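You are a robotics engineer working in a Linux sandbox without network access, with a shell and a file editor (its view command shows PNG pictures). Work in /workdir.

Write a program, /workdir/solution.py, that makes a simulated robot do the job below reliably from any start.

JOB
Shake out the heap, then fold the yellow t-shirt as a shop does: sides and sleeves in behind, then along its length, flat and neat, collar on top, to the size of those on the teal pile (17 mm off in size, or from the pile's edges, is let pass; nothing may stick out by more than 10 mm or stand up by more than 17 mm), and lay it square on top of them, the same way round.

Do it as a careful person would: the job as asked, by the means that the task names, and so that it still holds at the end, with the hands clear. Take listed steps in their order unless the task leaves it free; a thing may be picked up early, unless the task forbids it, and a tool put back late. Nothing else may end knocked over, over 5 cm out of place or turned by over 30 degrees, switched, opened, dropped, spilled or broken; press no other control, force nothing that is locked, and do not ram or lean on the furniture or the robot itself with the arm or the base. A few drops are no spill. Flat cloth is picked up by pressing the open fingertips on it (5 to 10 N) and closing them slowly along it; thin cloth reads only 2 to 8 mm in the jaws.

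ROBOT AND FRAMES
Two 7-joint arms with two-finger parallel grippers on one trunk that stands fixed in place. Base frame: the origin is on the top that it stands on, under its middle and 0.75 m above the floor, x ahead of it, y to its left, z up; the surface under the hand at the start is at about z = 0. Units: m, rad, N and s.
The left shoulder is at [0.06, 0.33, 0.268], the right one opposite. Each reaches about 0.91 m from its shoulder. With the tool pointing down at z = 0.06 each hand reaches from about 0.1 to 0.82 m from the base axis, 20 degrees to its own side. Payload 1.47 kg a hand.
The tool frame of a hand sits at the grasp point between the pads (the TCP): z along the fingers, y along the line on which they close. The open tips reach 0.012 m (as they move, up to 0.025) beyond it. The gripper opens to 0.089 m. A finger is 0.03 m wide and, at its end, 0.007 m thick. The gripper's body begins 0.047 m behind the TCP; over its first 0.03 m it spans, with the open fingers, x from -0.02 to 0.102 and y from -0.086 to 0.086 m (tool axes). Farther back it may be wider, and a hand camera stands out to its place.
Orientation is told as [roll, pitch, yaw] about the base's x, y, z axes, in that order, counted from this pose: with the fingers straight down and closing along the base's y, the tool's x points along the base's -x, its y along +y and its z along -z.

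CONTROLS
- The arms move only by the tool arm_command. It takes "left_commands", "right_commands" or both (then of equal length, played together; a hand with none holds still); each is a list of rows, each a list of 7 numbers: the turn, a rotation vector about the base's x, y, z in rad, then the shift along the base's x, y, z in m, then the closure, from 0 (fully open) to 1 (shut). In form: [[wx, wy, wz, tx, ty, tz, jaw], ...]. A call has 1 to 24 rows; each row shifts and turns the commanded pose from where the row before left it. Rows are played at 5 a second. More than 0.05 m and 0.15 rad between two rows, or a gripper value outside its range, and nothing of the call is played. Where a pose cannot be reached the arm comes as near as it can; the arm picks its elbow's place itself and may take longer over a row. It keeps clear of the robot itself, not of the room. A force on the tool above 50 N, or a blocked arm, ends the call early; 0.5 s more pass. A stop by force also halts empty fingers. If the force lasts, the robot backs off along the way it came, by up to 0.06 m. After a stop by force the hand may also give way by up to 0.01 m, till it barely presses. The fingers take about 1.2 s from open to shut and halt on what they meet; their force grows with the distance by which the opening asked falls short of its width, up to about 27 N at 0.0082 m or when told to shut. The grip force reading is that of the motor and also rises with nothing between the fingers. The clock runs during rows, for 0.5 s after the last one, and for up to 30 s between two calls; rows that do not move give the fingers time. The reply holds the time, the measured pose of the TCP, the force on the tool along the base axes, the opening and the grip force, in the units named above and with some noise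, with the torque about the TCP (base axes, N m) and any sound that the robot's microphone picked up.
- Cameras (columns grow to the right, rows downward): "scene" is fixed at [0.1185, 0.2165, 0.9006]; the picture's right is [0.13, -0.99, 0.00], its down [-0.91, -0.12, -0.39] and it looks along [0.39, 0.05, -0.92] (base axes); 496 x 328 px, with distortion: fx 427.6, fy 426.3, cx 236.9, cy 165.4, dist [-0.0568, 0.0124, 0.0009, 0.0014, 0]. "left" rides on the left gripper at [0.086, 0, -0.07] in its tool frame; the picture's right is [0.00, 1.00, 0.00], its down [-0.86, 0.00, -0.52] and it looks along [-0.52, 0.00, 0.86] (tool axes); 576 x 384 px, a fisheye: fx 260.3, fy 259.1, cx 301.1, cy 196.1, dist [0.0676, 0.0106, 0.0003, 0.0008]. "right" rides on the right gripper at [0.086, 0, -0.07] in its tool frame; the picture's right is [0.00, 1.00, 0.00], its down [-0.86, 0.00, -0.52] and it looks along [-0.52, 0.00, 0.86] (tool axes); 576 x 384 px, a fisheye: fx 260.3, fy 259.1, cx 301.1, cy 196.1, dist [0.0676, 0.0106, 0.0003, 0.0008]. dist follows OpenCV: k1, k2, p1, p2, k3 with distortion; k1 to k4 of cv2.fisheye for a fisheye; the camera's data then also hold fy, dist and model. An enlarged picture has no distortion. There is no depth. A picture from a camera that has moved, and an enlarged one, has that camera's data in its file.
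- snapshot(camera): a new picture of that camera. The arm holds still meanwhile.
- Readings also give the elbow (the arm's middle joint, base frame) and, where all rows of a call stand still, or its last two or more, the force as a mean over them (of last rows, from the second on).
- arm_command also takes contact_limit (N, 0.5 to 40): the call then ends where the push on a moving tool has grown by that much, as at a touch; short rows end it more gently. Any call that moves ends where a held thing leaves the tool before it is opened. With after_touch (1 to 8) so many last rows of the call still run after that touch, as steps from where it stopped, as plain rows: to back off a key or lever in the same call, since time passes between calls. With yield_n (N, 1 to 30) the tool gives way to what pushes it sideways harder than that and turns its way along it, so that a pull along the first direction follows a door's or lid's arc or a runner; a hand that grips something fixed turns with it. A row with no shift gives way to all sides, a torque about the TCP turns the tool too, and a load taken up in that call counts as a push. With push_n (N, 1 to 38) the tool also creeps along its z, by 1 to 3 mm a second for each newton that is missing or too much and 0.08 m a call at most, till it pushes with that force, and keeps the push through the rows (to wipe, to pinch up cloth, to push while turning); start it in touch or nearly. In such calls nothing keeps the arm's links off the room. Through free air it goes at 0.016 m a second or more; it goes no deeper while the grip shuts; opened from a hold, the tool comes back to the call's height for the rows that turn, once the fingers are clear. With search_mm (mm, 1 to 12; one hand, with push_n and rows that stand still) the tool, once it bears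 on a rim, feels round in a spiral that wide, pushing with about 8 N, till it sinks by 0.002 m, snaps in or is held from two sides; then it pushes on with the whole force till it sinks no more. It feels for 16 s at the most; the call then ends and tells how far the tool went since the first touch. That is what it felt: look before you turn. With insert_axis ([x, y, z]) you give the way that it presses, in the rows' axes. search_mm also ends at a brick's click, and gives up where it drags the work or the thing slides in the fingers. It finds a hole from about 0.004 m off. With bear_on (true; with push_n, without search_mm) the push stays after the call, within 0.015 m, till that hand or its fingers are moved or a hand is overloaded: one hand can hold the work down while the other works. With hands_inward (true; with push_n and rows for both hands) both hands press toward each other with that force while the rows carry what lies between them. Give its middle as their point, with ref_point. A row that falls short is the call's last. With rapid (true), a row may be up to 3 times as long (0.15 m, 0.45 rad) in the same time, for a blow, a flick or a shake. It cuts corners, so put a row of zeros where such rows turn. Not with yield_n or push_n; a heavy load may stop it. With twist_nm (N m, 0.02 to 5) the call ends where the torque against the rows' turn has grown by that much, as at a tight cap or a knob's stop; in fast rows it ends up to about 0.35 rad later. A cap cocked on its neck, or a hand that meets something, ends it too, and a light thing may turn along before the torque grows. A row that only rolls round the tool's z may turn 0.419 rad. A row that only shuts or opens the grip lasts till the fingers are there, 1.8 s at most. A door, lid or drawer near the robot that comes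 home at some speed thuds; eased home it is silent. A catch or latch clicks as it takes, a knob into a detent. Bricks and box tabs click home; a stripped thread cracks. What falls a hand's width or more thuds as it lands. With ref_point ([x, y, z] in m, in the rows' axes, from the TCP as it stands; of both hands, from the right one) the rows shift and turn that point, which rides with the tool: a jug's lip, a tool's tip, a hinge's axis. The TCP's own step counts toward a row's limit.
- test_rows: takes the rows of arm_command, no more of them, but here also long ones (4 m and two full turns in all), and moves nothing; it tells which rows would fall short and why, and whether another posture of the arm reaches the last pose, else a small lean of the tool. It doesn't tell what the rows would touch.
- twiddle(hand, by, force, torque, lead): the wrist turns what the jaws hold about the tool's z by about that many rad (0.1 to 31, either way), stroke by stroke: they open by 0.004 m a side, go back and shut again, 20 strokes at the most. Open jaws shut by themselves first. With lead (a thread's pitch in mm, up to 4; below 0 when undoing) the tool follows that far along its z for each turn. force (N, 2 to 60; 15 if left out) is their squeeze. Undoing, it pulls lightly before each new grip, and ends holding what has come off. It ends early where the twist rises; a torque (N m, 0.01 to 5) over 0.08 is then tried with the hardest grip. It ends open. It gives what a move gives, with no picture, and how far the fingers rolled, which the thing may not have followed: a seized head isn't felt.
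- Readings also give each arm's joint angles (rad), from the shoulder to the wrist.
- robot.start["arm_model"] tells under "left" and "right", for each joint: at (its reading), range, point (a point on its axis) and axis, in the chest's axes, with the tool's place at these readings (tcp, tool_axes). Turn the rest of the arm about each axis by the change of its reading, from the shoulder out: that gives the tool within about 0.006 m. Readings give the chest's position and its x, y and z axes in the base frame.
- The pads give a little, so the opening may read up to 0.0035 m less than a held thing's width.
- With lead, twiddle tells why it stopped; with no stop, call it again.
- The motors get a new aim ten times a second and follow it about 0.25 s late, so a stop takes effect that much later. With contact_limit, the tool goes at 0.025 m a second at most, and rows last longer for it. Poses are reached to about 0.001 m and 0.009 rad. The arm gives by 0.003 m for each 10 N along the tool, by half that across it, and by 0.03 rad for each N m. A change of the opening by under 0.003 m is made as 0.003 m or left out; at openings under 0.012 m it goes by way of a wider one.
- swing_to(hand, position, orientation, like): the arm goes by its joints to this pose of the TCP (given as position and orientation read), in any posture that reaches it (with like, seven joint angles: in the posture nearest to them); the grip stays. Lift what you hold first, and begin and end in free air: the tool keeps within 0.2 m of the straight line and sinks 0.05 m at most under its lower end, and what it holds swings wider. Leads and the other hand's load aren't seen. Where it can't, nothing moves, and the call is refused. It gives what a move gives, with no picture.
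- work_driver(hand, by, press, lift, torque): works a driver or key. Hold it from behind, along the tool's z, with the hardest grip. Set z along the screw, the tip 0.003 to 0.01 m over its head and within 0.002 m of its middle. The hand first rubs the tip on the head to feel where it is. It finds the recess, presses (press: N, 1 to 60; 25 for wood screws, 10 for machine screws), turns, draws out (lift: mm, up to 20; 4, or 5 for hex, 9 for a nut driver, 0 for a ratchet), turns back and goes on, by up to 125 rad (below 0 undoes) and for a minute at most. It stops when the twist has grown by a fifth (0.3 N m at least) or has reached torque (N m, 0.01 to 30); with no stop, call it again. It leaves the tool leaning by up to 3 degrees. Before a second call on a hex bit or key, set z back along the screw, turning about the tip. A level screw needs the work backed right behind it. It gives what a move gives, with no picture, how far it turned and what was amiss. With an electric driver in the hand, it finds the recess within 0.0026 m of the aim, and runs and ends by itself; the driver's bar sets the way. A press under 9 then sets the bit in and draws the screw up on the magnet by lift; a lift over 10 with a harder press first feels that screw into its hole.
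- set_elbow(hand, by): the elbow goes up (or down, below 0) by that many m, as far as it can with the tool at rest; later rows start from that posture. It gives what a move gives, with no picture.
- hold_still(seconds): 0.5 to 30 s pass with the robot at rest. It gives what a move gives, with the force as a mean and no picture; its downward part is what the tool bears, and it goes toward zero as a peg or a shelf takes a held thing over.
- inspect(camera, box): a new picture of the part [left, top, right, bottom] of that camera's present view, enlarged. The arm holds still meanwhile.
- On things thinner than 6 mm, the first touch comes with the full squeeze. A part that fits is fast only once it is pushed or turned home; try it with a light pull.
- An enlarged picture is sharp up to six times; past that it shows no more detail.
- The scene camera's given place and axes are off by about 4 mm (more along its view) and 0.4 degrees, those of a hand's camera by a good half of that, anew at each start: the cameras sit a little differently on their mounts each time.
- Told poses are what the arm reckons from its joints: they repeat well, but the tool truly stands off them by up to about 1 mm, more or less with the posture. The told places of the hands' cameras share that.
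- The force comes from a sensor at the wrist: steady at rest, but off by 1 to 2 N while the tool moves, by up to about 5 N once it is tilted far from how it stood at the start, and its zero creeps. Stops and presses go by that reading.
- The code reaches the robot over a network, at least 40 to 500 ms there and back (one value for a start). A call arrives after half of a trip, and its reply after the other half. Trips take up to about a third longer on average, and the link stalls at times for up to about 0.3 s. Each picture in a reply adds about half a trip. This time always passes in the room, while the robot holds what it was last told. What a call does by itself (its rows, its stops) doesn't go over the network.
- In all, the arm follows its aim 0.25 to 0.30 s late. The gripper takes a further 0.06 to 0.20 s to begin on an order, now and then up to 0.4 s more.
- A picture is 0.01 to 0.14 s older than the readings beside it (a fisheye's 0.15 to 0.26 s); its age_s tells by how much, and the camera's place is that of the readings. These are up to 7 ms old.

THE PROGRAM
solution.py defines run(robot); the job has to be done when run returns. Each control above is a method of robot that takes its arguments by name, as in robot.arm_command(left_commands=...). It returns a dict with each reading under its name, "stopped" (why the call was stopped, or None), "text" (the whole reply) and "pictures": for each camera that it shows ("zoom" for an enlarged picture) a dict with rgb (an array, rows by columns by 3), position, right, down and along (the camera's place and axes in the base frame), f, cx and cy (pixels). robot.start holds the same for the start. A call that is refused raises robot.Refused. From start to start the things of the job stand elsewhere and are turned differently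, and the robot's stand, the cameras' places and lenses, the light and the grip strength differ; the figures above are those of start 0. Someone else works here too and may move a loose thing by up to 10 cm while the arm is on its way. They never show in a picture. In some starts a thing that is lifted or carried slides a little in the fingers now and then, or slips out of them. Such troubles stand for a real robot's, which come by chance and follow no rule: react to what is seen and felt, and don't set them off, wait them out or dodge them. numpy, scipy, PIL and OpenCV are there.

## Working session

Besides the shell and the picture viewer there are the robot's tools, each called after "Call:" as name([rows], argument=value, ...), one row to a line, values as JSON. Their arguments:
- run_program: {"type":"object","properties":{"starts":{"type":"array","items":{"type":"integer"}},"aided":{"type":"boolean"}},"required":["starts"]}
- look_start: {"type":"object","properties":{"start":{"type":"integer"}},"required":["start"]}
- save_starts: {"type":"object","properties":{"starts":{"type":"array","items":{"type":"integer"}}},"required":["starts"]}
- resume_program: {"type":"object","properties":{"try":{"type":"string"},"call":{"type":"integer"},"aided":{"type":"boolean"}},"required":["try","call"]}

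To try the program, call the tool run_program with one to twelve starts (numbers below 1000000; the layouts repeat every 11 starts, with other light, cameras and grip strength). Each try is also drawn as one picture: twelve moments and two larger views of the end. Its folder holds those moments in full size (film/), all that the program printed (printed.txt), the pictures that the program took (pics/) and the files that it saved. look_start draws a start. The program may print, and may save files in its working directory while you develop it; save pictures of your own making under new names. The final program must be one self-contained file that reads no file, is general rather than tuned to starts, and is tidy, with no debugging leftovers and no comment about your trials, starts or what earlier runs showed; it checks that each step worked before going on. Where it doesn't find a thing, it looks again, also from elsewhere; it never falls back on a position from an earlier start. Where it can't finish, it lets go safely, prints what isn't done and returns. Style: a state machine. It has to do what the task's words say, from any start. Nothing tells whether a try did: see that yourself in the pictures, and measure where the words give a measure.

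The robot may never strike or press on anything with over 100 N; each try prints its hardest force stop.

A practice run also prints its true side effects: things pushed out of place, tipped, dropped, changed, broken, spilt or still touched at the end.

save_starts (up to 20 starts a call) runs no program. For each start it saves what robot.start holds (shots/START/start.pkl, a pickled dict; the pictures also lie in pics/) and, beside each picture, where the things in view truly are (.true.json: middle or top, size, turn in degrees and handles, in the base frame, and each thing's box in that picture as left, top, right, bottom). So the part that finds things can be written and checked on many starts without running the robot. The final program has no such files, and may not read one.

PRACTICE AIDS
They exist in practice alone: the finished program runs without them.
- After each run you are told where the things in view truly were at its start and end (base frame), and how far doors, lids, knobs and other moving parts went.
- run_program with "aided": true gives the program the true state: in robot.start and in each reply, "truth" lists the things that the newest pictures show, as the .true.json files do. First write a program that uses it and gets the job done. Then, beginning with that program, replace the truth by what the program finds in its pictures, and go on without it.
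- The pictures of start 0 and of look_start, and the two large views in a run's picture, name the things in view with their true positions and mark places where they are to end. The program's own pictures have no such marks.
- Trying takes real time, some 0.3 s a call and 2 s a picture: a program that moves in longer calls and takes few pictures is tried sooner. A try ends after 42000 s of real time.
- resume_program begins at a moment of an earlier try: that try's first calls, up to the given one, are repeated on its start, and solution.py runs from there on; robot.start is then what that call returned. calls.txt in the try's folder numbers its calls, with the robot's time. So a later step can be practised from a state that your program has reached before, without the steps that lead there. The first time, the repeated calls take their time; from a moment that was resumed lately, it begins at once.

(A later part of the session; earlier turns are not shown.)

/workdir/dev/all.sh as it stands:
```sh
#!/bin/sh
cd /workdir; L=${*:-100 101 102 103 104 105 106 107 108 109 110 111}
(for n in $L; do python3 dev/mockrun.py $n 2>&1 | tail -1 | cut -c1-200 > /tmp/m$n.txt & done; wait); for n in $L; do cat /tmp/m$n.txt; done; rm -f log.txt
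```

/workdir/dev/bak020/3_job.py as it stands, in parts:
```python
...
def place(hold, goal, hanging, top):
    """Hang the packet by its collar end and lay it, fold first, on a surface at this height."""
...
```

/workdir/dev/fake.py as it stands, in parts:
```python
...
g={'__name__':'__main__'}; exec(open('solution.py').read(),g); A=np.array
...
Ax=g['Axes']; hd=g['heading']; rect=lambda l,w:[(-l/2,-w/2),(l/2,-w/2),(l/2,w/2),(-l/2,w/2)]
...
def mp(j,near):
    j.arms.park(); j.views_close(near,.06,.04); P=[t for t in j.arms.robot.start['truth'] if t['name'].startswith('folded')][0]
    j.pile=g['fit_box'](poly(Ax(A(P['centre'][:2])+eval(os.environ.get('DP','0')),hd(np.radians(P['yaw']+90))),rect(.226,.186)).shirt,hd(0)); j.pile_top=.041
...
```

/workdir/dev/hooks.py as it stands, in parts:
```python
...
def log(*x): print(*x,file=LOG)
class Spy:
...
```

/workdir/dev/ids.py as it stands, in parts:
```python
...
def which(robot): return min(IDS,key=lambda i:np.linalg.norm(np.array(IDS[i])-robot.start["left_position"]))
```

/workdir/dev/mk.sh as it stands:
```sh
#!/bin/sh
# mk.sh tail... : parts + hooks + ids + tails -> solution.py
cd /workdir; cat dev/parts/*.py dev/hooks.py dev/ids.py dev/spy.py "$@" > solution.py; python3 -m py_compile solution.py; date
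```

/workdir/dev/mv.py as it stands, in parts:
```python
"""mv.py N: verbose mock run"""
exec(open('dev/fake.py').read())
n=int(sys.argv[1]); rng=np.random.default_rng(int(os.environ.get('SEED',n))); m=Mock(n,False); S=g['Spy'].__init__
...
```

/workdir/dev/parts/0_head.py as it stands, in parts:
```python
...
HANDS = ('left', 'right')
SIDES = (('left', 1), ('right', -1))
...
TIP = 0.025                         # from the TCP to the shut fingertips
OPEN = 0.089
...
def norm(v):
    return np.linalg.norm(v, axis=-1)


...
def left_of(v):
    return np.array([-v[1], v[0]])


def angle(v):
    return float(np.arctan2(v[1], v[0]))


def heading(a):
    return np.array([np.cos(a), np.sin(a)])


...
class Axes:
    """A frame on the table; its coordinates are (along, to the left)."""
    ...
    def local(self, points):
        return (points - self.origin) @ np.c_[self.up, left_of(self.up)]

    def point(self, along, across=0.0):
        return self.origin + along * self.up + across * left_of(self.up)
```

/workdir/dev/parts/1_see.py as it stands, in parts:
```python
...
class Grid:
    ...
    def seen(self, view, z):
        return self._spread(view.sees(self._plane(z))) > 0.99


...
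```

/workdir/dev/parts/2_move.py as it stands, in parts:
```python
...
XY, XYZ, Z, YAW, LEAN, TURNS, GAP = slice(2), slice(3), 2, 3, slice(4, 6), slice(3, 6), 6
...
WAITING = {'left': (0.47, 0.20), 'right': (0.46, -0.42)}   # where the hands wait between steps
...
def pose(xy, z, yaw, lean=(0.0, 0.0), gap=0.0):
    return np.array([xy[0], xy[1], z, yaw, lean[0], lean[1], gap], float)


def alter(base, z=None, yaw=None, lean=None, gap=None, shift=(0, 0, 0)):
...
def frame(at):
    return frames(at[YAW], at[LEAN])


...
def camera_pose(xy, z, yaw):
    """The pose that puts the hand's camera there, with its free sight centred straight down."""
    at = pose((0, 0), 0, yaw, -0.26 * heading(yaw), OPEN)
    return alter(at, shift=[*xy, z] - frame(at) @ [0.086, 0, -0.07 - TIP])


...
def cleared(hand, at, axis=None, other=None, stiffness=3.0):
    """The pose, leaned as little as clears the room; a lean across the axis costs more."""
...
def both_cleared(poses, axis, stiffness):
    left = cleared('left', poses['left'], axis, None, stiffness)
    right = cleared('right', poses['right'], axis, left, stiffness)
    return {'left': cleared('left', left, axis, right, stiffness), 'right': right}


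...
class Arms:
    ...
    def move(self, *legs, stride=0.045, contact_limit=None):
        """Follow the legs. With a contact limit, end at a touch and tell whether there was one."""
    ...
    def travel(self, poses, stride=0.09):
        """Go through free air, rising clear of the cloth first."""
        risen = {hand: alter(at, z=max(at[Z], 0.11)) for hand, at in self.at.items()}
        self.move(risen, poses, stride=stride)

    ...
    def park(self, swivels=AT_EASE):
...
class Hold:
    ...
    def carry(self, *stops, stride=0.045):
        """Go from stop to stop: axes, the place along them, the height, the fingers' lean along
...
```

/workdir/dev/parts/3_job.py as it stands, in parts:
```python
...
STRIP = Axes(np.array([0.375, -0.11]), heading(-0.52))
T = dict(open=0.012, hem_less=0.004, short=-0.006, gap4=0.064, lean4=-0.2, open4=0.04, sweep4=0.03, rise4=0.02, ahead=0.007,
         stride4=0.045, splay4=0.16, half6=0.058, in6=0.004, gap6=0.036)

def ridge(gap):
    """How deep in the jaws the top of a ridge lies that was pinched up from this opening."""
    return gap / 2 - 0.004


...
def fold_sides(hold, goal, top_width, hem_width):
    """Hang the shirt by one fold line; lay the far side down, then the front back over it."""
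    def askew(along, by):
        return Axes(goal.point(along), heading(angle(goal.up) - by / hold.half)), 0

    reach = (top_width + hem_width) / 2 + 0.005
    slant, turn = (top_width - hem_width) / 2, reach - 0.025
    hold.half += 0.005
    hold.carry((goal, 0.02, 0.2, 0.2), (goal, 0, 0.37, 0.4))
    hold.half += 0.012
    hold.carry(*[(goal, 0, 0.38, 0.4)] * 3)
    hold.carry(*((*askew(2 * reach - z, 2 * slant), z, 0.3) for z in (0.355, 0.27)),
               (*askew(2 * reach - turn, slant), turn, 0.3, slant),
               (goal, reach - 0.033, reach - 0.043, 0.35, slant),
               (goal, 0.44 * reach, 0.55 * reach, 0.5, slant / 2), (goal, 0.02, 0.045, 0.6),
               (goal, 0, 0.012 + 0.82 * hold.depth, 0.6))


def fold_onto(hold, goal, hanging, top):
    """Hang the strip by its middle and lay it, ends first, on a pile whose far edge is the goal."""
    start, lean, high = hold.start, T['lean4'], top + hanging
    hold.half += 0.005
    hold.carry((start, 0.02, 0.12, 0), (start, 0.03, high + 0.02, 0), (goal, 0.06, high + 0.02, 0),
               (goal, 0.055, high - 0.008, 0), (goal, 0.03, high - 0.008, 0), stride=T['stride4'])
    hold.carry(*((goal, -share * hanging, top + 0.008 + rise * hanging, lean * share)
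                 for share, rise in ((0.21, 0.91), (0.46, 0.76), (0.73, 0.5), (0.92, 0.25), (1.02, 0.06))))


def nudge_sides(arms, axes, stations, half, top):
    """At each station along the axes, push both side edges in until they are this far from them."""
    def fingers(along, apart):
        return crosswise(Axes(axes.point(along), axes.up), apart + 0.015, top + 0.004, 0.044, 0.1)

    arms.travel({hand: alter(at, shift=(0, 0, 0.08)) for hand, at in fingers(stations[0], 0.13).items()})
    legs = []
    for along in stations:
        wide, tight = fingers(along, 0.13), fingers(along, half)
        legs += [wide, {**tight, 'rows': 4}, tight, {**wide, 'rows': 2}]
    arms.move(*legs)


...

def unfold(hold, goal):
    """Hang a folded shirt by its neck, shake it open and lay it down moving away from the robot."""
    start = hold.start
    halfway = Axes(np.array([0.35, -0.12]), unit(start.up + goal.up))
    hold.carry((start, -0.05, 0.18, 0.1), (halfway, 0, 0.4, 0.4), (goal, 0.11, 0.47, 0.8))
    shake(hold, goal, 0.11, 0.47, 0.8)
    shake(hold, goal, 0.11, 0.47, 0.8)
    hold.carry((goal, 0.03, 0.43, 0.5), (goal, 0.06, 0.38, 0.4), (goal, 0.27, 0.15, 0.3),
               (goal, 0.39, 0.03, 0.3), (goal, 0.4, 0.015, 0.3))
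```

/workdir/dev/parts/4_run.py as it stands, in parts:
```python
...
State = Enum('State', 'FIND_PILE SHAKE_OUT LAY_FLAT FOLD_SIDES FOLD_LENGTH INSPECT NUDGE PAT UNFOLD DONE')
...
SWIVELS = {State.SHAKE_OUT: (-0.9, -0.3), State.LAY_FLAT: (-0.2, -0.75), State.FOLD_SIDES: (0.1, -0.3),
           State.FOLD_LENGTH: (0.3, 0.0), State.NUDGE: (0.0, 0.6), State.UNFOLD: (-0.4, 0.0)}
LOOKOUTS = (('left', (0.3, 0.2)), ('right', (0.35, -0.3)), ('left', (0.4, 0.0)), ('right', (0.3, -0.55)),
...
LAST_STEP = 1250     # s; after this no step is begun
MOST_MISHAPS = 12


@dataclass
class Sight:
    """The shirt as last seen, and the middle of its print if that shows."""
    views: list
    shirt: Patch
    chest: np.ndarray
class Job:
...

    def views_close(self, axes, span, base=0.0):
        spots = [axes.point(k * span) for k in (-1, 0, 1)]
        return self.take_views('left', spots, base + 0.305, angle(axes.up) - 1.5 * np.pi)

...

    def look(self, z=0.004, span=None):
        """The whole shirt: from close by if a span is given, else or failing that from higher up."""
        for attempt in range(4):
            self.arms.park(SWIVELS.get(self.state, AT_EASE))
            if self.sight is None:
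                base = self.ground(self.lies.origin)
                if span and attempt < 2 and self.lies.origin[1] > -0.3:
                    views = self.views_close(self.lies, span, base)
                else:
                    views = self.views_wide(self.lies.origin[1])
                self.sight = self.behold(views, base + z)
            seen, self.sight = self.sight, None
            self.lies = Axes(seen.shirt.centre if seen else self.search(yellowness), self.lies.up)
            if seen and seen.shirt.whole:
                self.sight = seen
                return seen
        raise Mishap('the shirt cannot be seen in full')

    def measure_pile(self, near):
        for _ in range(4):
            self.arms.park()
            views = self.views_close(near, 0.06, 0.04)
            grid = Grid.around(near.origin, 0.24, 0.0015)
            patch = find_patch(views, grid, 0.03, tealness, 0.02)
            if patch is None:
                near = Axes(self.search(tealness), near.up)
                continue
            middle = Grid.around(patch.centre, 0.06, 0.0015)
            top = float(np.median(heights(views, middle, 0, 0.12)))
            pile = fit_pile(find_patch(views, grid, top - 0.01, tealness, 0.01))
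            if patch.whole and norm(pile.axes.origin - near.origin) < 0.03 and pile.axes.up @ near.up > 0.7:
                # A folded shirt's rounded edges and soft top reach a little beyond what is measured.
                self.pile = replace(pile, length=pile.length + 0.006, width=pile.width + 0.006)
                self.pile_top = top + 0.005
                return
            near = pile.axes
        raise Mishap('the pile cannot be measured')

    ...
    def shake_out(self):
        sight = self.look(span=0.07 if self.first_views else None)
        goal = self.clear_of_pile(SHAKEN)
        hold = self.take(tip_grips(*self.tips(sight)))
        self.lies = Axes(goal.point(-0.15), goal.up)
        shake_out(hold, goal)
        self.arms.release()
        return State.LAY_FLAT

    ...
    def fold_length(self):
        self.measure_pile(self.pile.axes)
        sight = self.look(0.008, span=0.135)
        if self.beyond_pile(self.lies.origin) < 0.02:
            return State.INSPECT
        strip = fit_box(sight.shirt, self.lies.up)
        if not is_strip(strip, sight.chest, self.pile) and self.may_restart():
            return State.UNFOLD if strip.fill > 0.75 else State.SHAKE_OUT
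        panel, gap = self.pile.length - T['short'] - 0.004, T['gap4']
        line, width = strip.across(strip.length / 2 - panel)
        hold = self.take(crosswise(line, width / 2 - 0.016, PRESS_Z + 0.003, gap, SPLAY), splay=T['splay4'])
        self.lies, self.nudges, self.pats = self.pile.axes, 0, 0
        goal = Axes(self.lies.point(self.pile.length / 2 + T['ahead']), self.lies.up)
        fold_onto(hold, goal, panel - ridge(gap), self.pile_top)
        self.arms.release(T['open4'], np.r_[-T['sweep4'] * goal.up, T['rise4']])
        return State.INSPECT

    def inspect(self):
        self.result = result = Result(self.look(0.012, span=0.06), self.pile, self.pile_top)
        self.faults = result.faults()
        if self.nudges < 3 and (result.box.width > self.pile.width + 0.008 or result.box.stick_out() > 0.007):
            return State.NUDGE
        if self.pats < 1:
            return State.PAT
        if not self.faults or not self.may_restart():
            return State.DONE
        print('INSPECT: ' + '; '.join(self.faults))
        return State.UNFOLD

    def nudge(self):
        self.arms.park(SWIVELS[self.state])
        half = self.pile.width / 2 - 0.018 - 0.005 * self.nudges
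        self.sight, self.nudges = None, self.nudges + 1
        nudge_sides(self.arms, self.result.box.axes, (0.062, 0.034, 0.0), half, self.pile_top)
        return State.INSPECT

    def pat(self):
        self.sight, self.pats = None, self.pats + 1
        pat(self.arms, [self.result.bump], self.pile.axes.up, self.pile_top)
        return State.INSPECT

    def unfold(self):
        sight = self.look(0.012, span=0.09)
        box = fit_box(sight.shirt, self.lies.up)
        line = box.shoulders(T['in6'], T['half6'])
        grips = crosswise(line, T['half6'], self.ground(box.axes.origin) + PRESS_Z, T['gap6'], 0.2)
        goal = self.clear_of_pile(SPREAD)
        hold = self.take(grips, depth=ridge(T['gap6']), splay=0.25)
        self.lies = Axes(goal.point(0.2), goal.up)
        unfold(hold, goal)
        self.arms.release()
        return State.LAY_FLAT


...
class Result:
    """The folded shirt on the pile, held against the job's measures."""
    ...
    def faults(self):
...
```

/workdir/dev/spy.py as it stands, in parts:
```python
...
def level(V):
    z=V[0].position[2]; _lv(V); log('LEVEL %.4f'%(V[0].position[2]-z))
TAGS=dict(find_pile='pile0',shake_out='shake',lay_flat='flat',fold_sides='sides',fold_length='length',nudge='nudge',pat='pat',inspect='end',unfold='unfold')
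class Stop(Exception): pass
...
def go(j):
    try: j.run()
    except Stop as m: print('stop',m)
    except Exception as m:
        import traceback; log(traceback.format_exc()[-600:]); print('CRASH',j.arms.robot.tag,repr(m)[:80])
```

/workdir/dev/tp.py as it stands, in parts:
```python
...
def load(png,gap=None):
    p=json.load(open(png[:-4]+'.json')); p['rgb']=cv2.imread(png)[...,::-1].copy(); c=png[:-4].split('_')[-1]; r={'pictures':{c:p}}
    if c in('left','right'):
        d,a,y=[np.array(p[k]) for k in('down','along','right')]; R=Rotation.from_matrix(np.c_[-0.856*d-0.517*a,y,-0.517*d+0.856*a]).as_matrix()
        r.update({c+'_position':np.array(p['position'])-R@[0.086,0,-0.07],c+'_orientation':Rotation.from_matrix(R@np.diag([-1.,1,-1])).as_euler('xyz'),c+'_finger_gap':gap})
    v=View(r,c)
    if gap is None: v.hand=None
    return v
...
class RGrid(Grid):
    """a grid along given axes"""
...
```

```bash
cd /workdir; mkdir -p dev/bak022; cp dev/parts/*.py dev/bak022/; python3 - <<'E'
import re
p='dev/parts/3_job.py'; s=open(p).read()
a=s.index("T = dict("); b=s.index("def ridge(")
s=s[:a]+'''T = dict(open=0.02, hem_less=0.004, short=-0.001, gap4=0.064, lean4=-0.2, open4=0.04, sweep4=0.03, rise4=0.02, ahead=0.010,
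         splay4=0.3, wider4=0.005, half6=0.058, in6=0.004, gap6=0.036, style='P', push=0.014, stations=(0.0, 0.03, 0.06))


'''+s[b:]
s=s.replace("""    hold.half += 0.005
    hold.carry((start, 0.02, 0.12, 0)""","""    hold.half += T['wider4']
    hold.carry((start, 0.02, 0.12, 0)""").replace("(goal, 0.03, high - 0.008, 0), stride=T['stride4'])","(goal, 0.03, high - 0.008, 0))")
a=s.index("def nudge_sides("); b=s.index("def unfold(")
s=s[:a]+'''def standing(at, z, inward=(0, 0)):
    """The pose with the fingers' lowest corner at this height and their inner side at its place."""
    axes, half = frame(at), np.array([0.015, at[GAP] / 2 + 0.007])
    reach = np.abs(inward @ axes[XY, :2]) @ half - 0.012 * (inward @ axes[XY, 2])
    return alter(at, z=z + np.abs(axes[Z, :2]) @ half, shift=np.r_[-reach * np.array(inward), 0])


def nudge_sides(arms, axes, stations, half, top):
    """At each station along the axes, push both side edges in until they are this far from them."""
    style, up = T['style'], angle(axes.up)

    def fingers(along, apart, rise=0.0):
        inward = {hand: -sign * left_of(axes.up) for hand, sign in SIDES}
        if style == 'W':
            poses = {hand: cleared(hand, pose(axes.point(along, sign * apart), top, up - np.pi + sign * np.pi / 2,
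                                              -0.5 * inward[hand], 0.026), axes.up) for hand, sign in SIDES}
        else:
            yaw, gap, splay = (up - 1.5 * np.pi, 0.026, 0.05) if style == 'E' else (up - np.pi, 0.0, 0.15)
            poses = both_cleared({hand: pose(axes.point(along, sign * (apart + 0.01)), top, yaw, splay * inward[hand], gap)
                                  for hand, sign in SIDES}, axes.up, 10)
            poses = {hand: alter(at, shift=np.r_[0.01 * inward[hand], 0]) for hand, at in poses.items()}
        return {hand: standing(at, top + 0.005 + rise, inward[hand]) for hand, at in poses.items()}

    legs = [fingers(stations[0], 0.125, 0.08)]
    if style == 'S':
        legs += [fingers(-0.03, 0.125), fingers(-0.03, 0.095), {**fingers(0.02, half), 'rows': 5}, {**fingers(0.075, half), 'rows': 5},
                 fingers(0.075, 0.125)]
    else:
        for along in stations:
            wide, tight = fingers(along, 0.125), fingers(along, half)
            legs += [wide, {**tight, 'rows': 4}, tight, {**wide, 'rows': 2}]
    legs.append(fingers(stations[-1], 0.125, 0.08))
    for hands in ((['right'], ['left']) if style == 'W' else (HANDS,)):
        own = [{key: value for key, value in leg.items() if key in hands or key == 'rows'} for leg in legs]
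        arms.travel(own[0])
        arms.move(*own[1:])
        if hands == ['right']:
            arms.travel({'right': pose(WAITING['right'], 0.17, arms.at['right'][YAW], gap=OPEN)})


def pat(arms, spots, up, top):
    """Press lightly on each of these spots of a folded shirt."""
    for k, spot in enumerate(spots):
        at = standing(cleared('right', pose(spot, top, angle(up) - 1.5 * np.pi, gap=0.026)), top + 0.011)
        over = alter(at, shift=(0, 0, 0.045))
        if k == 0:
            arms.travel({'right': alter(over, z=0.14)})
        arms.move({'right': over}, {'right': alter(at, shift=(0, 0, 0.012))}, {'right': at, 'rows': 2}, {'right': at}, {'right': over})


'''+s[b:]
open(p,'w').write(s)
p='dev/parts/4_run.py'; s=open(p).read()
s=s.replace('''    def views_close(self, axes, span, base=0.0):
        spots = [axes.point(k * span) for k in (-1, 0, 1)]
''','''    def views_close(self, axes, places, base=0.0):
        spots = [axes.point(*place) for place in places]
''').replace("def look(self, z=0.004, span=None):","def look(self, z=0.004, places=None):").replace("from close by if a span is given, else","from close above these places if given, else")
s=s.replace("if span and attempt < 2","if places and attempt < 2").replace("self.views_close(self.lies, span, base)","self.views_close(self.lies, places, base)")
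s=s.replace("self.views_close(near, 0.06, 0.04)","self.views_close(near, in_line(0.06), 0.04)").replace("self.look(span=0.07 if self.first_views else None)","self.look(places=in_line(0.07) if self.first_views else None)")
s=s.replace("self.look(0.008, span=0.135)","self.look(0.008, in_line(0.135))").replace("self.look(0.012, span=0.09)","self.look(0.012, in_line(0.09))")
s=s.replace('''MOST_MISHAPS = 12

''','''MOST_MISHAPS = 12
OVER_EDGES = ((0.11, 0), (0, -0.095), (-0.11, 0), (0, 0.095))   # places from which each edge shows true


def in_line(span):
    return [(k * span, 0) for k in (-1, 0, 1)]

''')
a=s.index("    def inspect("); b=s.index("    def unfold(")
s=s[:a]+'''    def inspect(self):
        self.lies = self.pile.axes
        self.result = result = Result(self.look(0.002, OVER_EDGES), self.pile, self.pile_top)
        self.faults = result.faults()
        if self.nudges > self.pats:
            return State.PAT
        if self.nudges < 2 and result.box.width > self.pile.width + 0.008:
            return State.NUDGE
        if self.pats <= self.nudges:
            return State.PAT
        if not self.faults or not self.may_restart():
            return State.DONE
        print('INSPECT: ' + '; '.join(self.faults))
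        return State.UNFOLD

    def nudge(self):
        self.arms.park(SWIVELS[self.state])
        half = self.pile.width / 2 - T['push'] - 0.004 * self.nudges
        self.sight, self.nudges = None, self.nudges + 1
        nudge_sides(self.arms, self.pile.axes, T['stations'], half, self.pile_top)
        return State.INSPECT

    def pat(self):
        self.arms.park(SWIVELS[self.state])
        axes = self.pile.axes
        spots = [axes.point(along, across) for across, stations in ((-0.06, (0.05, -0.01, -0.08)), (0.06, (-0.08, -0.01, 0.05)))
                 for along in stations]
        if self.pats >= max(self.nudges, 1):
            spots = [self.result.bump]
        self.sight, self.pats = None, self.pats + 1
        pat(self.arms, spots, axes.up, self.pile_top)
        return State.INSPECT

'''+s[b:]
s=s.replace("State.NUDGE: (0.0, 0.6),","State.NUDGE: (0.0, 0.6), State.PAT: (0.3, 0.0),")
open(p,'w').write(s)
p='dev/fake.py'; s=open(p).read()
s=s.replace("j.views_close(near,.06,.04)","j.views_close(near,g['in_line'](.06),.04)")
open(p,'w').write(s)
E
cat > dev/m8.py <<'E'


class J(Dev):
    def may_restart(s): return False
    def before(s,tag):
        if s.arms.time>520: raise Stop('time')
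R=(0.06,0.03,0.0)
VAR=[dict(style='P'),dict(style='E'),dict(style='W'),dict(style='S'),
     dict(style='P',splay4=0.6,stations=R),dict(style='E',splay4=0.6,stations=R),dict(style='W',splay4=0.6,stations=R),dict(style='S',splay4=0.6),
     dict(style='P',wider4=-0.008,open=0.012),dict(style='E',wider4=-0.008,splay4=0.6),dict(style='W',wider4=0.011,open=0.012),dict(style='P',open=0.028,splay4=0.45)]
def run(robot):
    i=(which(robot)-100)%12
    T.update(VAR[i])
    log('variant',i,T); go(J(Spy(robot)))
E
sh dev/mk.sh dev/m8.py; time sh dev/all.sh
```

```text
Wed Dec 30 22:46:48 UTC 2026
100 262 sw 0.084 pat right j7 -0.271; end right j7 0.011;
101 254 sw 0.064 pat right j7 -0.124;
102 267 sw 0.066
103 258 sw 0.073 shake arms fore/wrist -0.002; shake arms fore/axis -0.002;
104 252 sw 0.065
105 256 sw 0.065 pat right j7 -0.578; end right j7 -0.250;
106 264 sw 0.067 pat right j7 0.028;
107 252 sw 0.064 pat right fore pole -0.002;
108 249 sw 0.067
109 250 sw 0.070 pat right j7 -0.714; end right j7 -0.287;
110 264 sw 0.065 pat right j7 -0.303; end right j7 0.028;
111 260 sw 0.065 pat right j7 0.020; pat right fore pole -0.022;
real	0m42.094s
user	1m20.241s
sys	0m2.346s
```

```bash
cd /workdir; sed -i "s/pose(spot, top, angle(up) - 1.5 \* np.pi, gap=0.026)/pose(spot, top, angle(up) - np.pi, gap=0.026)/" dev/parts/3_job.py; sh dev/mk.sh dev/m8.py; (ONLY=pat python3 dev/swv.py 100 105 107 109 110 111 | cut -c1-260) ; sh dev/all.sh
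```

```text
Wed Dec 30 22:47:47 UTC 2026
pat best 0.3 -0.3 arms 0.036 l lim 1.15 jump 0.00 room 0.260 wind 0.3 r lim 0.65 jump 0.20 room 0.045 wind 0.4 | L [0.9 1.  1.  1.  1.  1.  1.  1.  1. ] R [ 0.5  1.   1.   1.   0.6 -0.2 -0.9 -1.  -1. ]
100 262 sw 0.084
101 252 sw 0.064
102 265 sw 0.066
103 258 sw 0.073 shake arms fore/wrist -0.002; shake arms fore/axis -0.002;
104 252 sw 0.065
105 254 sw 0.065
106 262 sw 0.067
107 252 sw 0.064
108 249 sw 0.067
109 248 sw 0.070
110 262 sw 0.065
111 260 sw 0.065
```

```bash
cd /workdir; sed -i "s/State.PAT: (0.3, 0.0)/State.PAT: (0.3, -0.3)/" dev/parts/4_run.py; sh dev/mk.sh dev/m8.py; for s in "100 104 108 111" "101 105 109" "102 106 110"; do ONLY=nudge python3 dev/swv.py $s | cut -c1-260 & done; wait
cat > /tmp/nl.py <<'E'
import sys; sys.path.insert(0,'dev')
exec(open('dev/fake.py').read())
import json,glob
class AR:
    at={'right':np.zeros(7)}
    def travel(s,p): pass
    def move(s,*legs): s.L+=legs
for n in range(100,111):
    P=[t for t in json.load(open(sorted(glob.glob(f'shots/{n}/pics/*scene.true.json'))[0]))['things'] if t['name'].startswith('folded')][0]
    ax=Ax(A(P['centre'][:2]),hd(np.radians(P['yaw']+90))); o=f"{n} {np.round(ax.origin,2)} {P['yaw']+90:.0f}"
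    for st in 'PEW':
        g['T']['style']=st; a=AR(); a.L=[]; g['nudge_sides'](a,ax,(0,.03,.06),.08,.042); o+=' | '+st
        for h in('left','right'):
            Q=[l[h] for l in a.L if h in l]; le=A([[q[4:6]@ax.up,q[4:6]@g['left_of'](ax.up)] for q in Q]); k=np.linalg.norm(le,axis=1).argmax(); low=9
            for q in Q:
                m,r=g['balls'](h,q,q[None,4:6]); ins=(np.abs(ax.local(m[0,:,:2]))<[.125,.11]).all(1); low=min([low,*(m[0,:,2]-r)[ins]])
            o+=' %s(%.2f %.2f) %.0f'%(h[0],*le[k],min(low,.2)*1e3-42)
    print(o)
E
python3 /tmp/nl.py
```

```text
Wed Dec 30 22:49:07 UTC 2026
nudge best 0.0 0.6 arms 0.104 l lim 0.53 jump 0.18 room 0.198 wind 0.3 r lim 0.44 jump 0.18 room 0.048 wind 1.0 | L [0.7 0.7 0.7 0.7 0.7 0.7 0.7 0.7 0.7] R [-0.9 -0.6 -0.4 -0.1  0.2  0.5  0.7  0.7  0.4]
nudge best -0.3 -1.2 arms 0.105 l lim 0.29 jump 0.19 room 0.133 wind 0.3 r lim 0.17 jump 0.19 room 0.104 wind 1.2 | L [ 0.2  0.2  0.2  0.2  0.2  0.2  0.2  0.2 -0.3] R [ 0.2  0.2  0.1  0.  -0.1 -0.1  0.  -0.6 -1. ]
nudge best 1.2 0.0 arms 0.110 l lim 0.59 jump 0.18 room 0.069 wind 1.3 r lim 0.65 jump 0.18 room 0.129 wind 0.3 | L [0.9 0.9 0.9 0.9 0.9 0.9 0.9 0.9 0.9] R [0.7 0.9 0.9 0.9 0.9 0.9 0.9 0.9 0.5]
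100 [0.2  0.13] 12 | P l(-0.63 -0.11) 25 r(-0.00 0.15) 73 | E l(-0.60 -0.03) 34 r(0.00 0.05) 71 | W l(-0.05 0.55) 63 r(0.00 -0.50) 67
101 [0.21 0.07] 14 | P l(-0.62 -0.13) 34 r(0.00 0.15) 73 | E l(-0.55 -0.03) 46 r(-0.00 0.05) 71 | W l(-0.00 0.50) 62 r(0.00 -0.50) 67
102 [0.21 0.05] 30 | P l(0.83 -0.10) 15 r(0.00 0.15) 73 | E l(-0.69 0.02) 35 r(0.00 0.05) 71 | W l(0.00 0.50) 55 r(-0.00 -0.50) 67
103 [0.24 0.08] 33 | P l(-0.87 -0.11) 56 r(0.00 0.15) 73 | E l(-0.77 0.02) 32 r(0.00 0.05) 71 | W l(0.00 0.50) 57 r(-0.00 -0.50) 67
104 [0.23 0.08] 0 | P l(-0.33 -0.15) 55 r(0.00 0.15) 73 | E l(-0.28 -0.03) 58 r(0.00 0.05) 71 | W l(0.00 0.50) 67 r(0.00 -0.50) 67
105 [0.2 0.1] -11 | P l(-0.33 -0.15) 52 r(-0.00 0.15) 73 | E l(-0.31 -0.05) 55 r(0.00 0.05) 71 | W l(-0.00 0.50) 67 r(0.00 -0.50) 67
106 [0.21 0.09] 14 | P l(-0.60 -0.13) 34 r(0.00 0.15) 73 | E l(-0.55 -0.03) 42 r(-0.00 0.05) 71 | W l(-0.00 0.50) 64 r(0.00 -0.50) 67
107 [0.2  0.06] 14 | P l(-0.65 -0.13) 31 r(0.00 0.15) 73 | E l(-0.55 -0.00) 44 r(-0.00 0.05) 71 | W l(-0.00 0.50) 61 r(0.00 -0.50) 67
108 [0.23 0.04] 11 | P l(-0.45 -0.15) 53 r(0.00 0.15) 73 | E l(-0.36 -0.03) 60 r(-0.00 0.05) 71 | W l(0.00 0.50) 64 r(-0.00 -0.50) 67
109 [0.26 0.04] -31 | P l(-0.00 -0.15) 73 r(-0.26 0.12) 73 | E l(0.00 -0.05) 71 r(-0.00 0.05) 71 | W l(-0.00 0.50) 67 r(0.00 -0.50) 67
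110 [0.21 0.06] -1 | P l(-0.36 -0.15) 57 r(-0.07 0.15) 73 | E l(-0.31 -0.05) 60 r(0.00 0.05) 71 | W l(-0.00 0.50) 67 r(0.00 -0.50) 67
```

```bash
cd /workdir; python3 - <<'E'
p='dev/parts/3_job.py'; s=open(p).read()
a=s.index("        if style == 'W':"); b=s.index("        return {hand: standing(")
s=s[:a]+'''        if style in 'WB':
            poses = {hand: cleared(hand, pose(axes.point(along, sign * apart), top, up - np.pi + sign * np.pi / 2,
                                              -0.5 * inward[hand], 0.04), left_of(axes.up), None, 100) for hand, sign in SIDES}
            if style == 'B':
                poses['left'] = cleared('left', alter(poses['left'], lean=(0, 0)), left_of(axes.up), None, 100)
                poses['right'] = cleared('right', alter(poses['right'], lean=poses['left'][LEAN] * 0.3), left_of(axes.up), poses['left'], 100)
        else:
            poses = both_cleared({hand: pose(axes.point(along, sign * (apart + 0.01)), top, up - np.pi, 0.15 * inward[hand])
                                  for hand, sign in SIDES}, axes.up, 10)
            poses = {hand: alter(at, shift=np.r_[0.01 * inward[hand], 0]) for hand, at in poses.items()}
'''+s[b:]
s=s.replace("style='P', push=0.014, stations=(0.0, 0.03, 0.06)","style='W', push=0.014, stations=(0.015, 0.033, 0.05)")
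open(p,'w').write(s)
E
cat > dev/m8.py <<'E'


class J(Dev):
    def may_restart(s): return False
    def before(s,tag):
        if s.arms.time>520: raise Stop('time')
R=(0.05,0.033,0.015); PS=(0.0,0.03,0.06)
VAR=[dict(splay4=0.6),dict(style='B',splay4=0.6),dict(stations=R),dict(style='B',stations=R),
     dict(style='P',splay4=0.6,stations=PS),dict(style='S',splay4=0.6),dict(wider4=-0.008,open=0.012),dict(style='B',open=0.012,splay4=0.45),
     dict(style='P',wider4=-0.008,stations=PS[::-1]),dict(style='S',open=0.012),dict(wider4=0.011,push=0.02),dict(style='B',open=0.028,splay4=0.45)]
def run(robot):
    i=(which(robot)-100)%12
    T.update(VAR[i])
    log('variant',i,T); go(J(Spy(robot)))
E
sh dev/mk.sh dev/m8.py; sed -i "s/in 'PEW'/in 'BW'/" /tmp/nl.py; python3 /tmp/nl.py; sh dev/all.sh; ONLY=nudge python3 dev/swv.py 101 103 107 111 | cut -c1-260
```

```text
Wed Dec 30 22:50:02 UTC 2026
100 [0.2  0.13] 12 | B l(-0.00 0.57) 63 r(-0.00 0.24) 71 | W l(0.00 0.57) 64 r(0.00 -0.50) 67
101 [0.21 0.07] 14 | B l(0.00 0.33) 68 r(0.00 0.10) 70 | W l(-0.00 0.50) 63 r(0.00 -0.50) 67
102 [0.21 0.05] 30 | B l(0.00 0.28) 65 r(0.00 0.09) 70 | W l(0.00 0.50) 57 r(-0.00 -0.50) 67
103 [0.24 0.08] 33 | B l(-0.00 0.31) 65 r(-0.00 0.09) 70 | W l(0.00 0.50) 58 r(-0.00 -0.50) 67
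104 [0.23 0.08] 0 | B l(0.00 0.33) 70 r(0.00 0.10) 70 | W l(0.00 0.50) 67 r(0.00 -0.50) 67
105 [0.2 0.1] -11 | B l(-0.00 0.48) 67 r(-0.00 0.14) 70 | W l(-0.00 0.50) 67 r(0.00 -0.50) 67
106 [0.21 0.09] 14 | B l(0.00 0.40) 68 r(0.00 0.12) 71 | W l(-0.00 0.50) 64 r(0.00 -0.50) 67
107 [0.2  0.06] 14 | B l(0.00 0.33) 68 r(0.00 0.10) 70 | W l(-0.00 0.50) 62 r(0.00 -0.50) 67
108 [0.23 0.04] 11 | B l(-0.00 0.21) 70 r(-0.00 0.06) 70 | W l(0.00 0.50) 64 r(-0.00 -0.50) 67
109 [0.26 0.04] -31 | B l(0.00 0.00) 70 r(0.00 0.00) 70 | W l(-0.00 0.50) 67 r(0.00 -0.50) 67
110 [0.21 0.06] -1 | B l(-0.00 0.29) 70 r(0.00 0.09) 70 | W l(-0.00 0.50) 67 r(0.00 -0.50) 67
100 280 sw 0.064 nudge right fore pole -0.019;
101 268 sw 0.064
102 269 sw 0.066
103 261 sw 0.073 shake arms fore/wrist -0.002; shake arms fore/axis -0.002;
104 256 sw 0.065
105 258 sw 0.065
106 274 sw 0.067 nudge right fore pole -0.001;
107 261 sw 0.064
108 257 sw 0.067
109 251 sw 0.070
110 270 sw 0.065
111 274 sw 0.065
nudge best 0.6 0.3 arms 0.037 l lim 0.57 jump 0.23 room 0.052 wind 1.3 r lim 0.59 jump 0.29 room 0.112 wind 0.6 | L [ 0.3  0.4  0.5  0.7  0.8  0.9  0.9  0.1 -0.6] R [0.7 0.8 0.8 0.9 0.9 0.9 0.9 0.9 0.4]
```

```bash
cd /workdir; sed -i "s/State.NUDGE: (0.0, 0.6)/State.NUDGE: (0.3, 0.0)/" dev/parts/4_run.py; sh dev/mk.sh dev/m8.py; sh dev/all.sh
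cat > /tmp/t.py <<'E'
# perception smoke test of Result with 4 views is impossible offline; check syntax paths with the old 3 views
import sys; sys.path.insert(0,'dev')
from tp import *
print([k for k in globals() if k in('Result','OVER_EDGES','standing')])
E
python3 /tmp/t.py; sed -n 1,60p dev/tp.py
```

```text
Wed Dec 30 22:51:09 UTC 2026
100 274 sw 0.064 nudge right j7 -0.093;
101 268 sw 0.064
102 267 sw 0.066
103 257 sw 0.073 shake arms fore/wrist -0.002; shake arms fore/axis -0.002;
104 258 sw 0.065
105 256 sw 0.065
106 268 sw 0.067
107 257 sw 0.064
108 255 sw 0.067
109 243 sw 0.070
110 270 sw 0.065 nudge right j7 -0.122;
111 270 sw 0.065
['standing', 'OVER_EDGES', 'Result']
"""offline helpers: load the program's parts, and pictures of runs as Views"""
import json,glob,sys,cv2,numpy as np
from scipy.spatial.transform import Rotation
G={'__name__':'sol'}; sys.modules['sol']=sys.modules[__name__]
exec(''.join(open(f).read() for f in sorted(glob.glob('/workdir/dev/parts/*.py'))),G)
if 'tool_axes' not in G: G['tool_axes']=lambda r,h: Rotation.from_euler('xyz',r[h+'_orientation']).as_matrix()@np.diag([-1.,1,-1])
globals().update({k:v for k,v in G.items() if not k.startswith('__')})
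def load(png,gap=None):
    p=json.load(open(png[:-4]+'.json')); p['rgb']=cv2.imread(png)[...,::-1].copy(); c=png[:-4].split('_')[-1]; r={'pictures':{c:p}}
    if c in('left','right'):
        d,a,y=[np.array(p[k]) for k in('down','along','right')]; R=Rotation.from_matrix(np.c_[-0.856*d-0.517*a,y,-0.517*d+0.856*a]).as_matrix()
        r.update({c+'_position':np.array(p['position'])-R@[0.086,0,-0.07],c+'_orientation':Rotation.from_matrix(R@np.diag([-1.,1,-1])).as_euler('xyz'),c+'_finger_gap':gap})
    v=View(r,c)
    if gap is None: v.hand=None
    return v
def paint(views,grid,z):
    s=np.zeros(grid.shape+(3,)); n=np.zeros(grid.shape+(1,))+1e-6
    for v in views:
        w=grid.seen(v,z)[...,None]; s+=grid.sample(v,v.rgb,z)*w; n+=w
    return np.ascontiguousarray((s/n).astype(np.uint8)[...,::-1])
def px(grid,p): return tuple(int(round(v)) for v in ((grid.corner-np.asarray(p)[:2])/grid.cell)[::-1])
def dots(im,grid,P,col,r=0):
    for p in np.atleast_2d(P):
        if np.isfinite(p).all(): cv2.circle(im,px(grid,p),r,col,-1 if r<3 else 1)
def runs(n): return sorted(glob.glob(f'/workdir/runs/{n}_start*'),key=lambda s:int(s.split('start')[1]))
def pics(d,c='right'): return sorted(glob.glob(d+f'/pics/*_{c}.png'))
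sys.path.insert(0,'/workdir/dev')
from mont import mont
import re
def sets(d):
    """[(tag, camera, [views], [following log lines])] for each levelled set of views in a run"""
    F=sorted(f for f in glob.glob(d+'/pics/*.png') if not f.split('/')[-1].startswith('000')); out=[]; cur=[]; k=0
    for l in open(d+'/log.txt'):
        if l.startswith('PIC'): w=l.split(); cur.append((w[2],w[3],F[k],None if w[4]=='None' else float(w[4]))); k+=1
        elif l.startswith('LEVEL'):
            w=l.split(); n=int(w[2]) if len(w)>2 else 3; V=[load(c[2],c[3]) for c in cur[-n:]]
            for v in V: v.position[2]+=float(w[1])
            out.append((cur[-1][0],cur[-1][1],V,[])); cur=[]
        elif out and not l.startswith('['): out[-1][3].append(l)
    return out
class RGrid(Grid):
    """a grid along given axes"""
    def __init__(s,ax,l,w,cell): s.ax=ax; Grid.__init__(s,-l,l,-w,w,cell)
    def to_table(s,c): p=Grid.to_table(s,c); return s.ax.origin+p[...,:1]*s.ax.up+p[...,1:]*left_of(s.ax.up)
_px=px
def px(g,p): return _px(g,g.ax.local(np.asarray(p)[:2]) if hasattr(g,'ax') else p)
def boxof(lines,tag=''):
    for l in lines:
        m=re.match(r'BOX '+tag+r'.*?\[(-?\d+), (-?\d+)\] (\S+)',l)
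        if m: return Axes(np.array([int(m[1]),int(m[2])])/1e3,heading(float(m[3])))
def truth(lines):
    for l in lines:
        m=re.search(r'TRUTH.*?(\[\[.*?\]\]) neck (\[.*?\]) top (\S+)',l)
        if m: return np.array(eval(m[1])+[eval(m[2])]),float(m[3])
def cmap(H,lo,hi): return cv2.applyColorMap(np.clip((H-lo)/(hi-lo)*255,0,255).astype(np.uint8),cv2.COLORMAP_TURBO)
```

```bash
cd /workdir; sed -i "s/State.NUDGE: (0.3, 0.0)/State.NUDGE: (0.3, 0.3)/" dev/parts/4_run.py; sed -i "s/log('LEVEL %.4f'%(V\[0\].position\[2\]-z))/log('LEVEL %.4f'%(V[0].position[2]-z),len(V))/" dev/spy.py; grep -c "len(V)" dev/spy.py; sh dev/mk.sh dev/m8.py; sh dev/all.sh 100 102 106 110 107 111
cat > /tmp/t.py <<'E'
import sys; sys.path.insert(0,'dev')
from tp import *
# which part of the packet does each of the four planned views see?
ax=Axes(np.array([.2,.1]),heading(.2)); g=RGrid(ax,0.15,0.14,0.002); v0=load('runs/022_start106/pics/'+sorted(__import__('os').listdir('runs/022_start106/pics'))[-1].replace('.json','.png'),0.089); tot=0
for pl in OVER_EDGES:
    at=cleared('left',camera_pose(ax.point(*pl),.042+.305,.2-1.5*np.pi)); R=frame(at); tcp=at[:3]-TIP*R[:,2]
    v0.position=tcp+R@[.086,0,-.07]; v0.axes=np.array([R@[0,1,0],R@[-.856,0,-.517],R@[-.517,0,.856]]); v0.hand=(tcp,R,.089); s=g.seen(v0,.044); tot=tot+s
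    print(pl,np.round(ax.local(v0.position[:2]),3),round(v0.position[2],3),'seen %.2f'%s.mean())
print(np.bincount(tot.ravel()))
E
python3 /tmp/t.py
```

```text
1
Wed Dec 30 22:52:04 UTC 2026
100 278 sw 0.064
102 271 sw 0.066
106 272 sw 0.067
110 272 sw 0.065
107 261 sw 0.064
111 274 sw 0.065
(0.11, 0) [0.11 0.  ] 0.347 seen 0.94
(0, -0.095) [ 0.    -0.095] 0.347 seen 0.82
(-0.11, 0) [-0.11 -0.  ] 0.347 seen 0.94
(0, 0.095) [0.011 0.085] 0.341 seen 0.58
[    0     0  1472 12816  7600]
```

```bash
cd /workdir; cat >> /tmp/t.py <<'E'
for r in s[::25]: print(''.join('#' if x else '.' for x in r[::5]))
E
python3 /tmp/t.py | tail -7
```

```text
##################...........
#################............
#################............
#################............
#################............
#################............
##################...........
```

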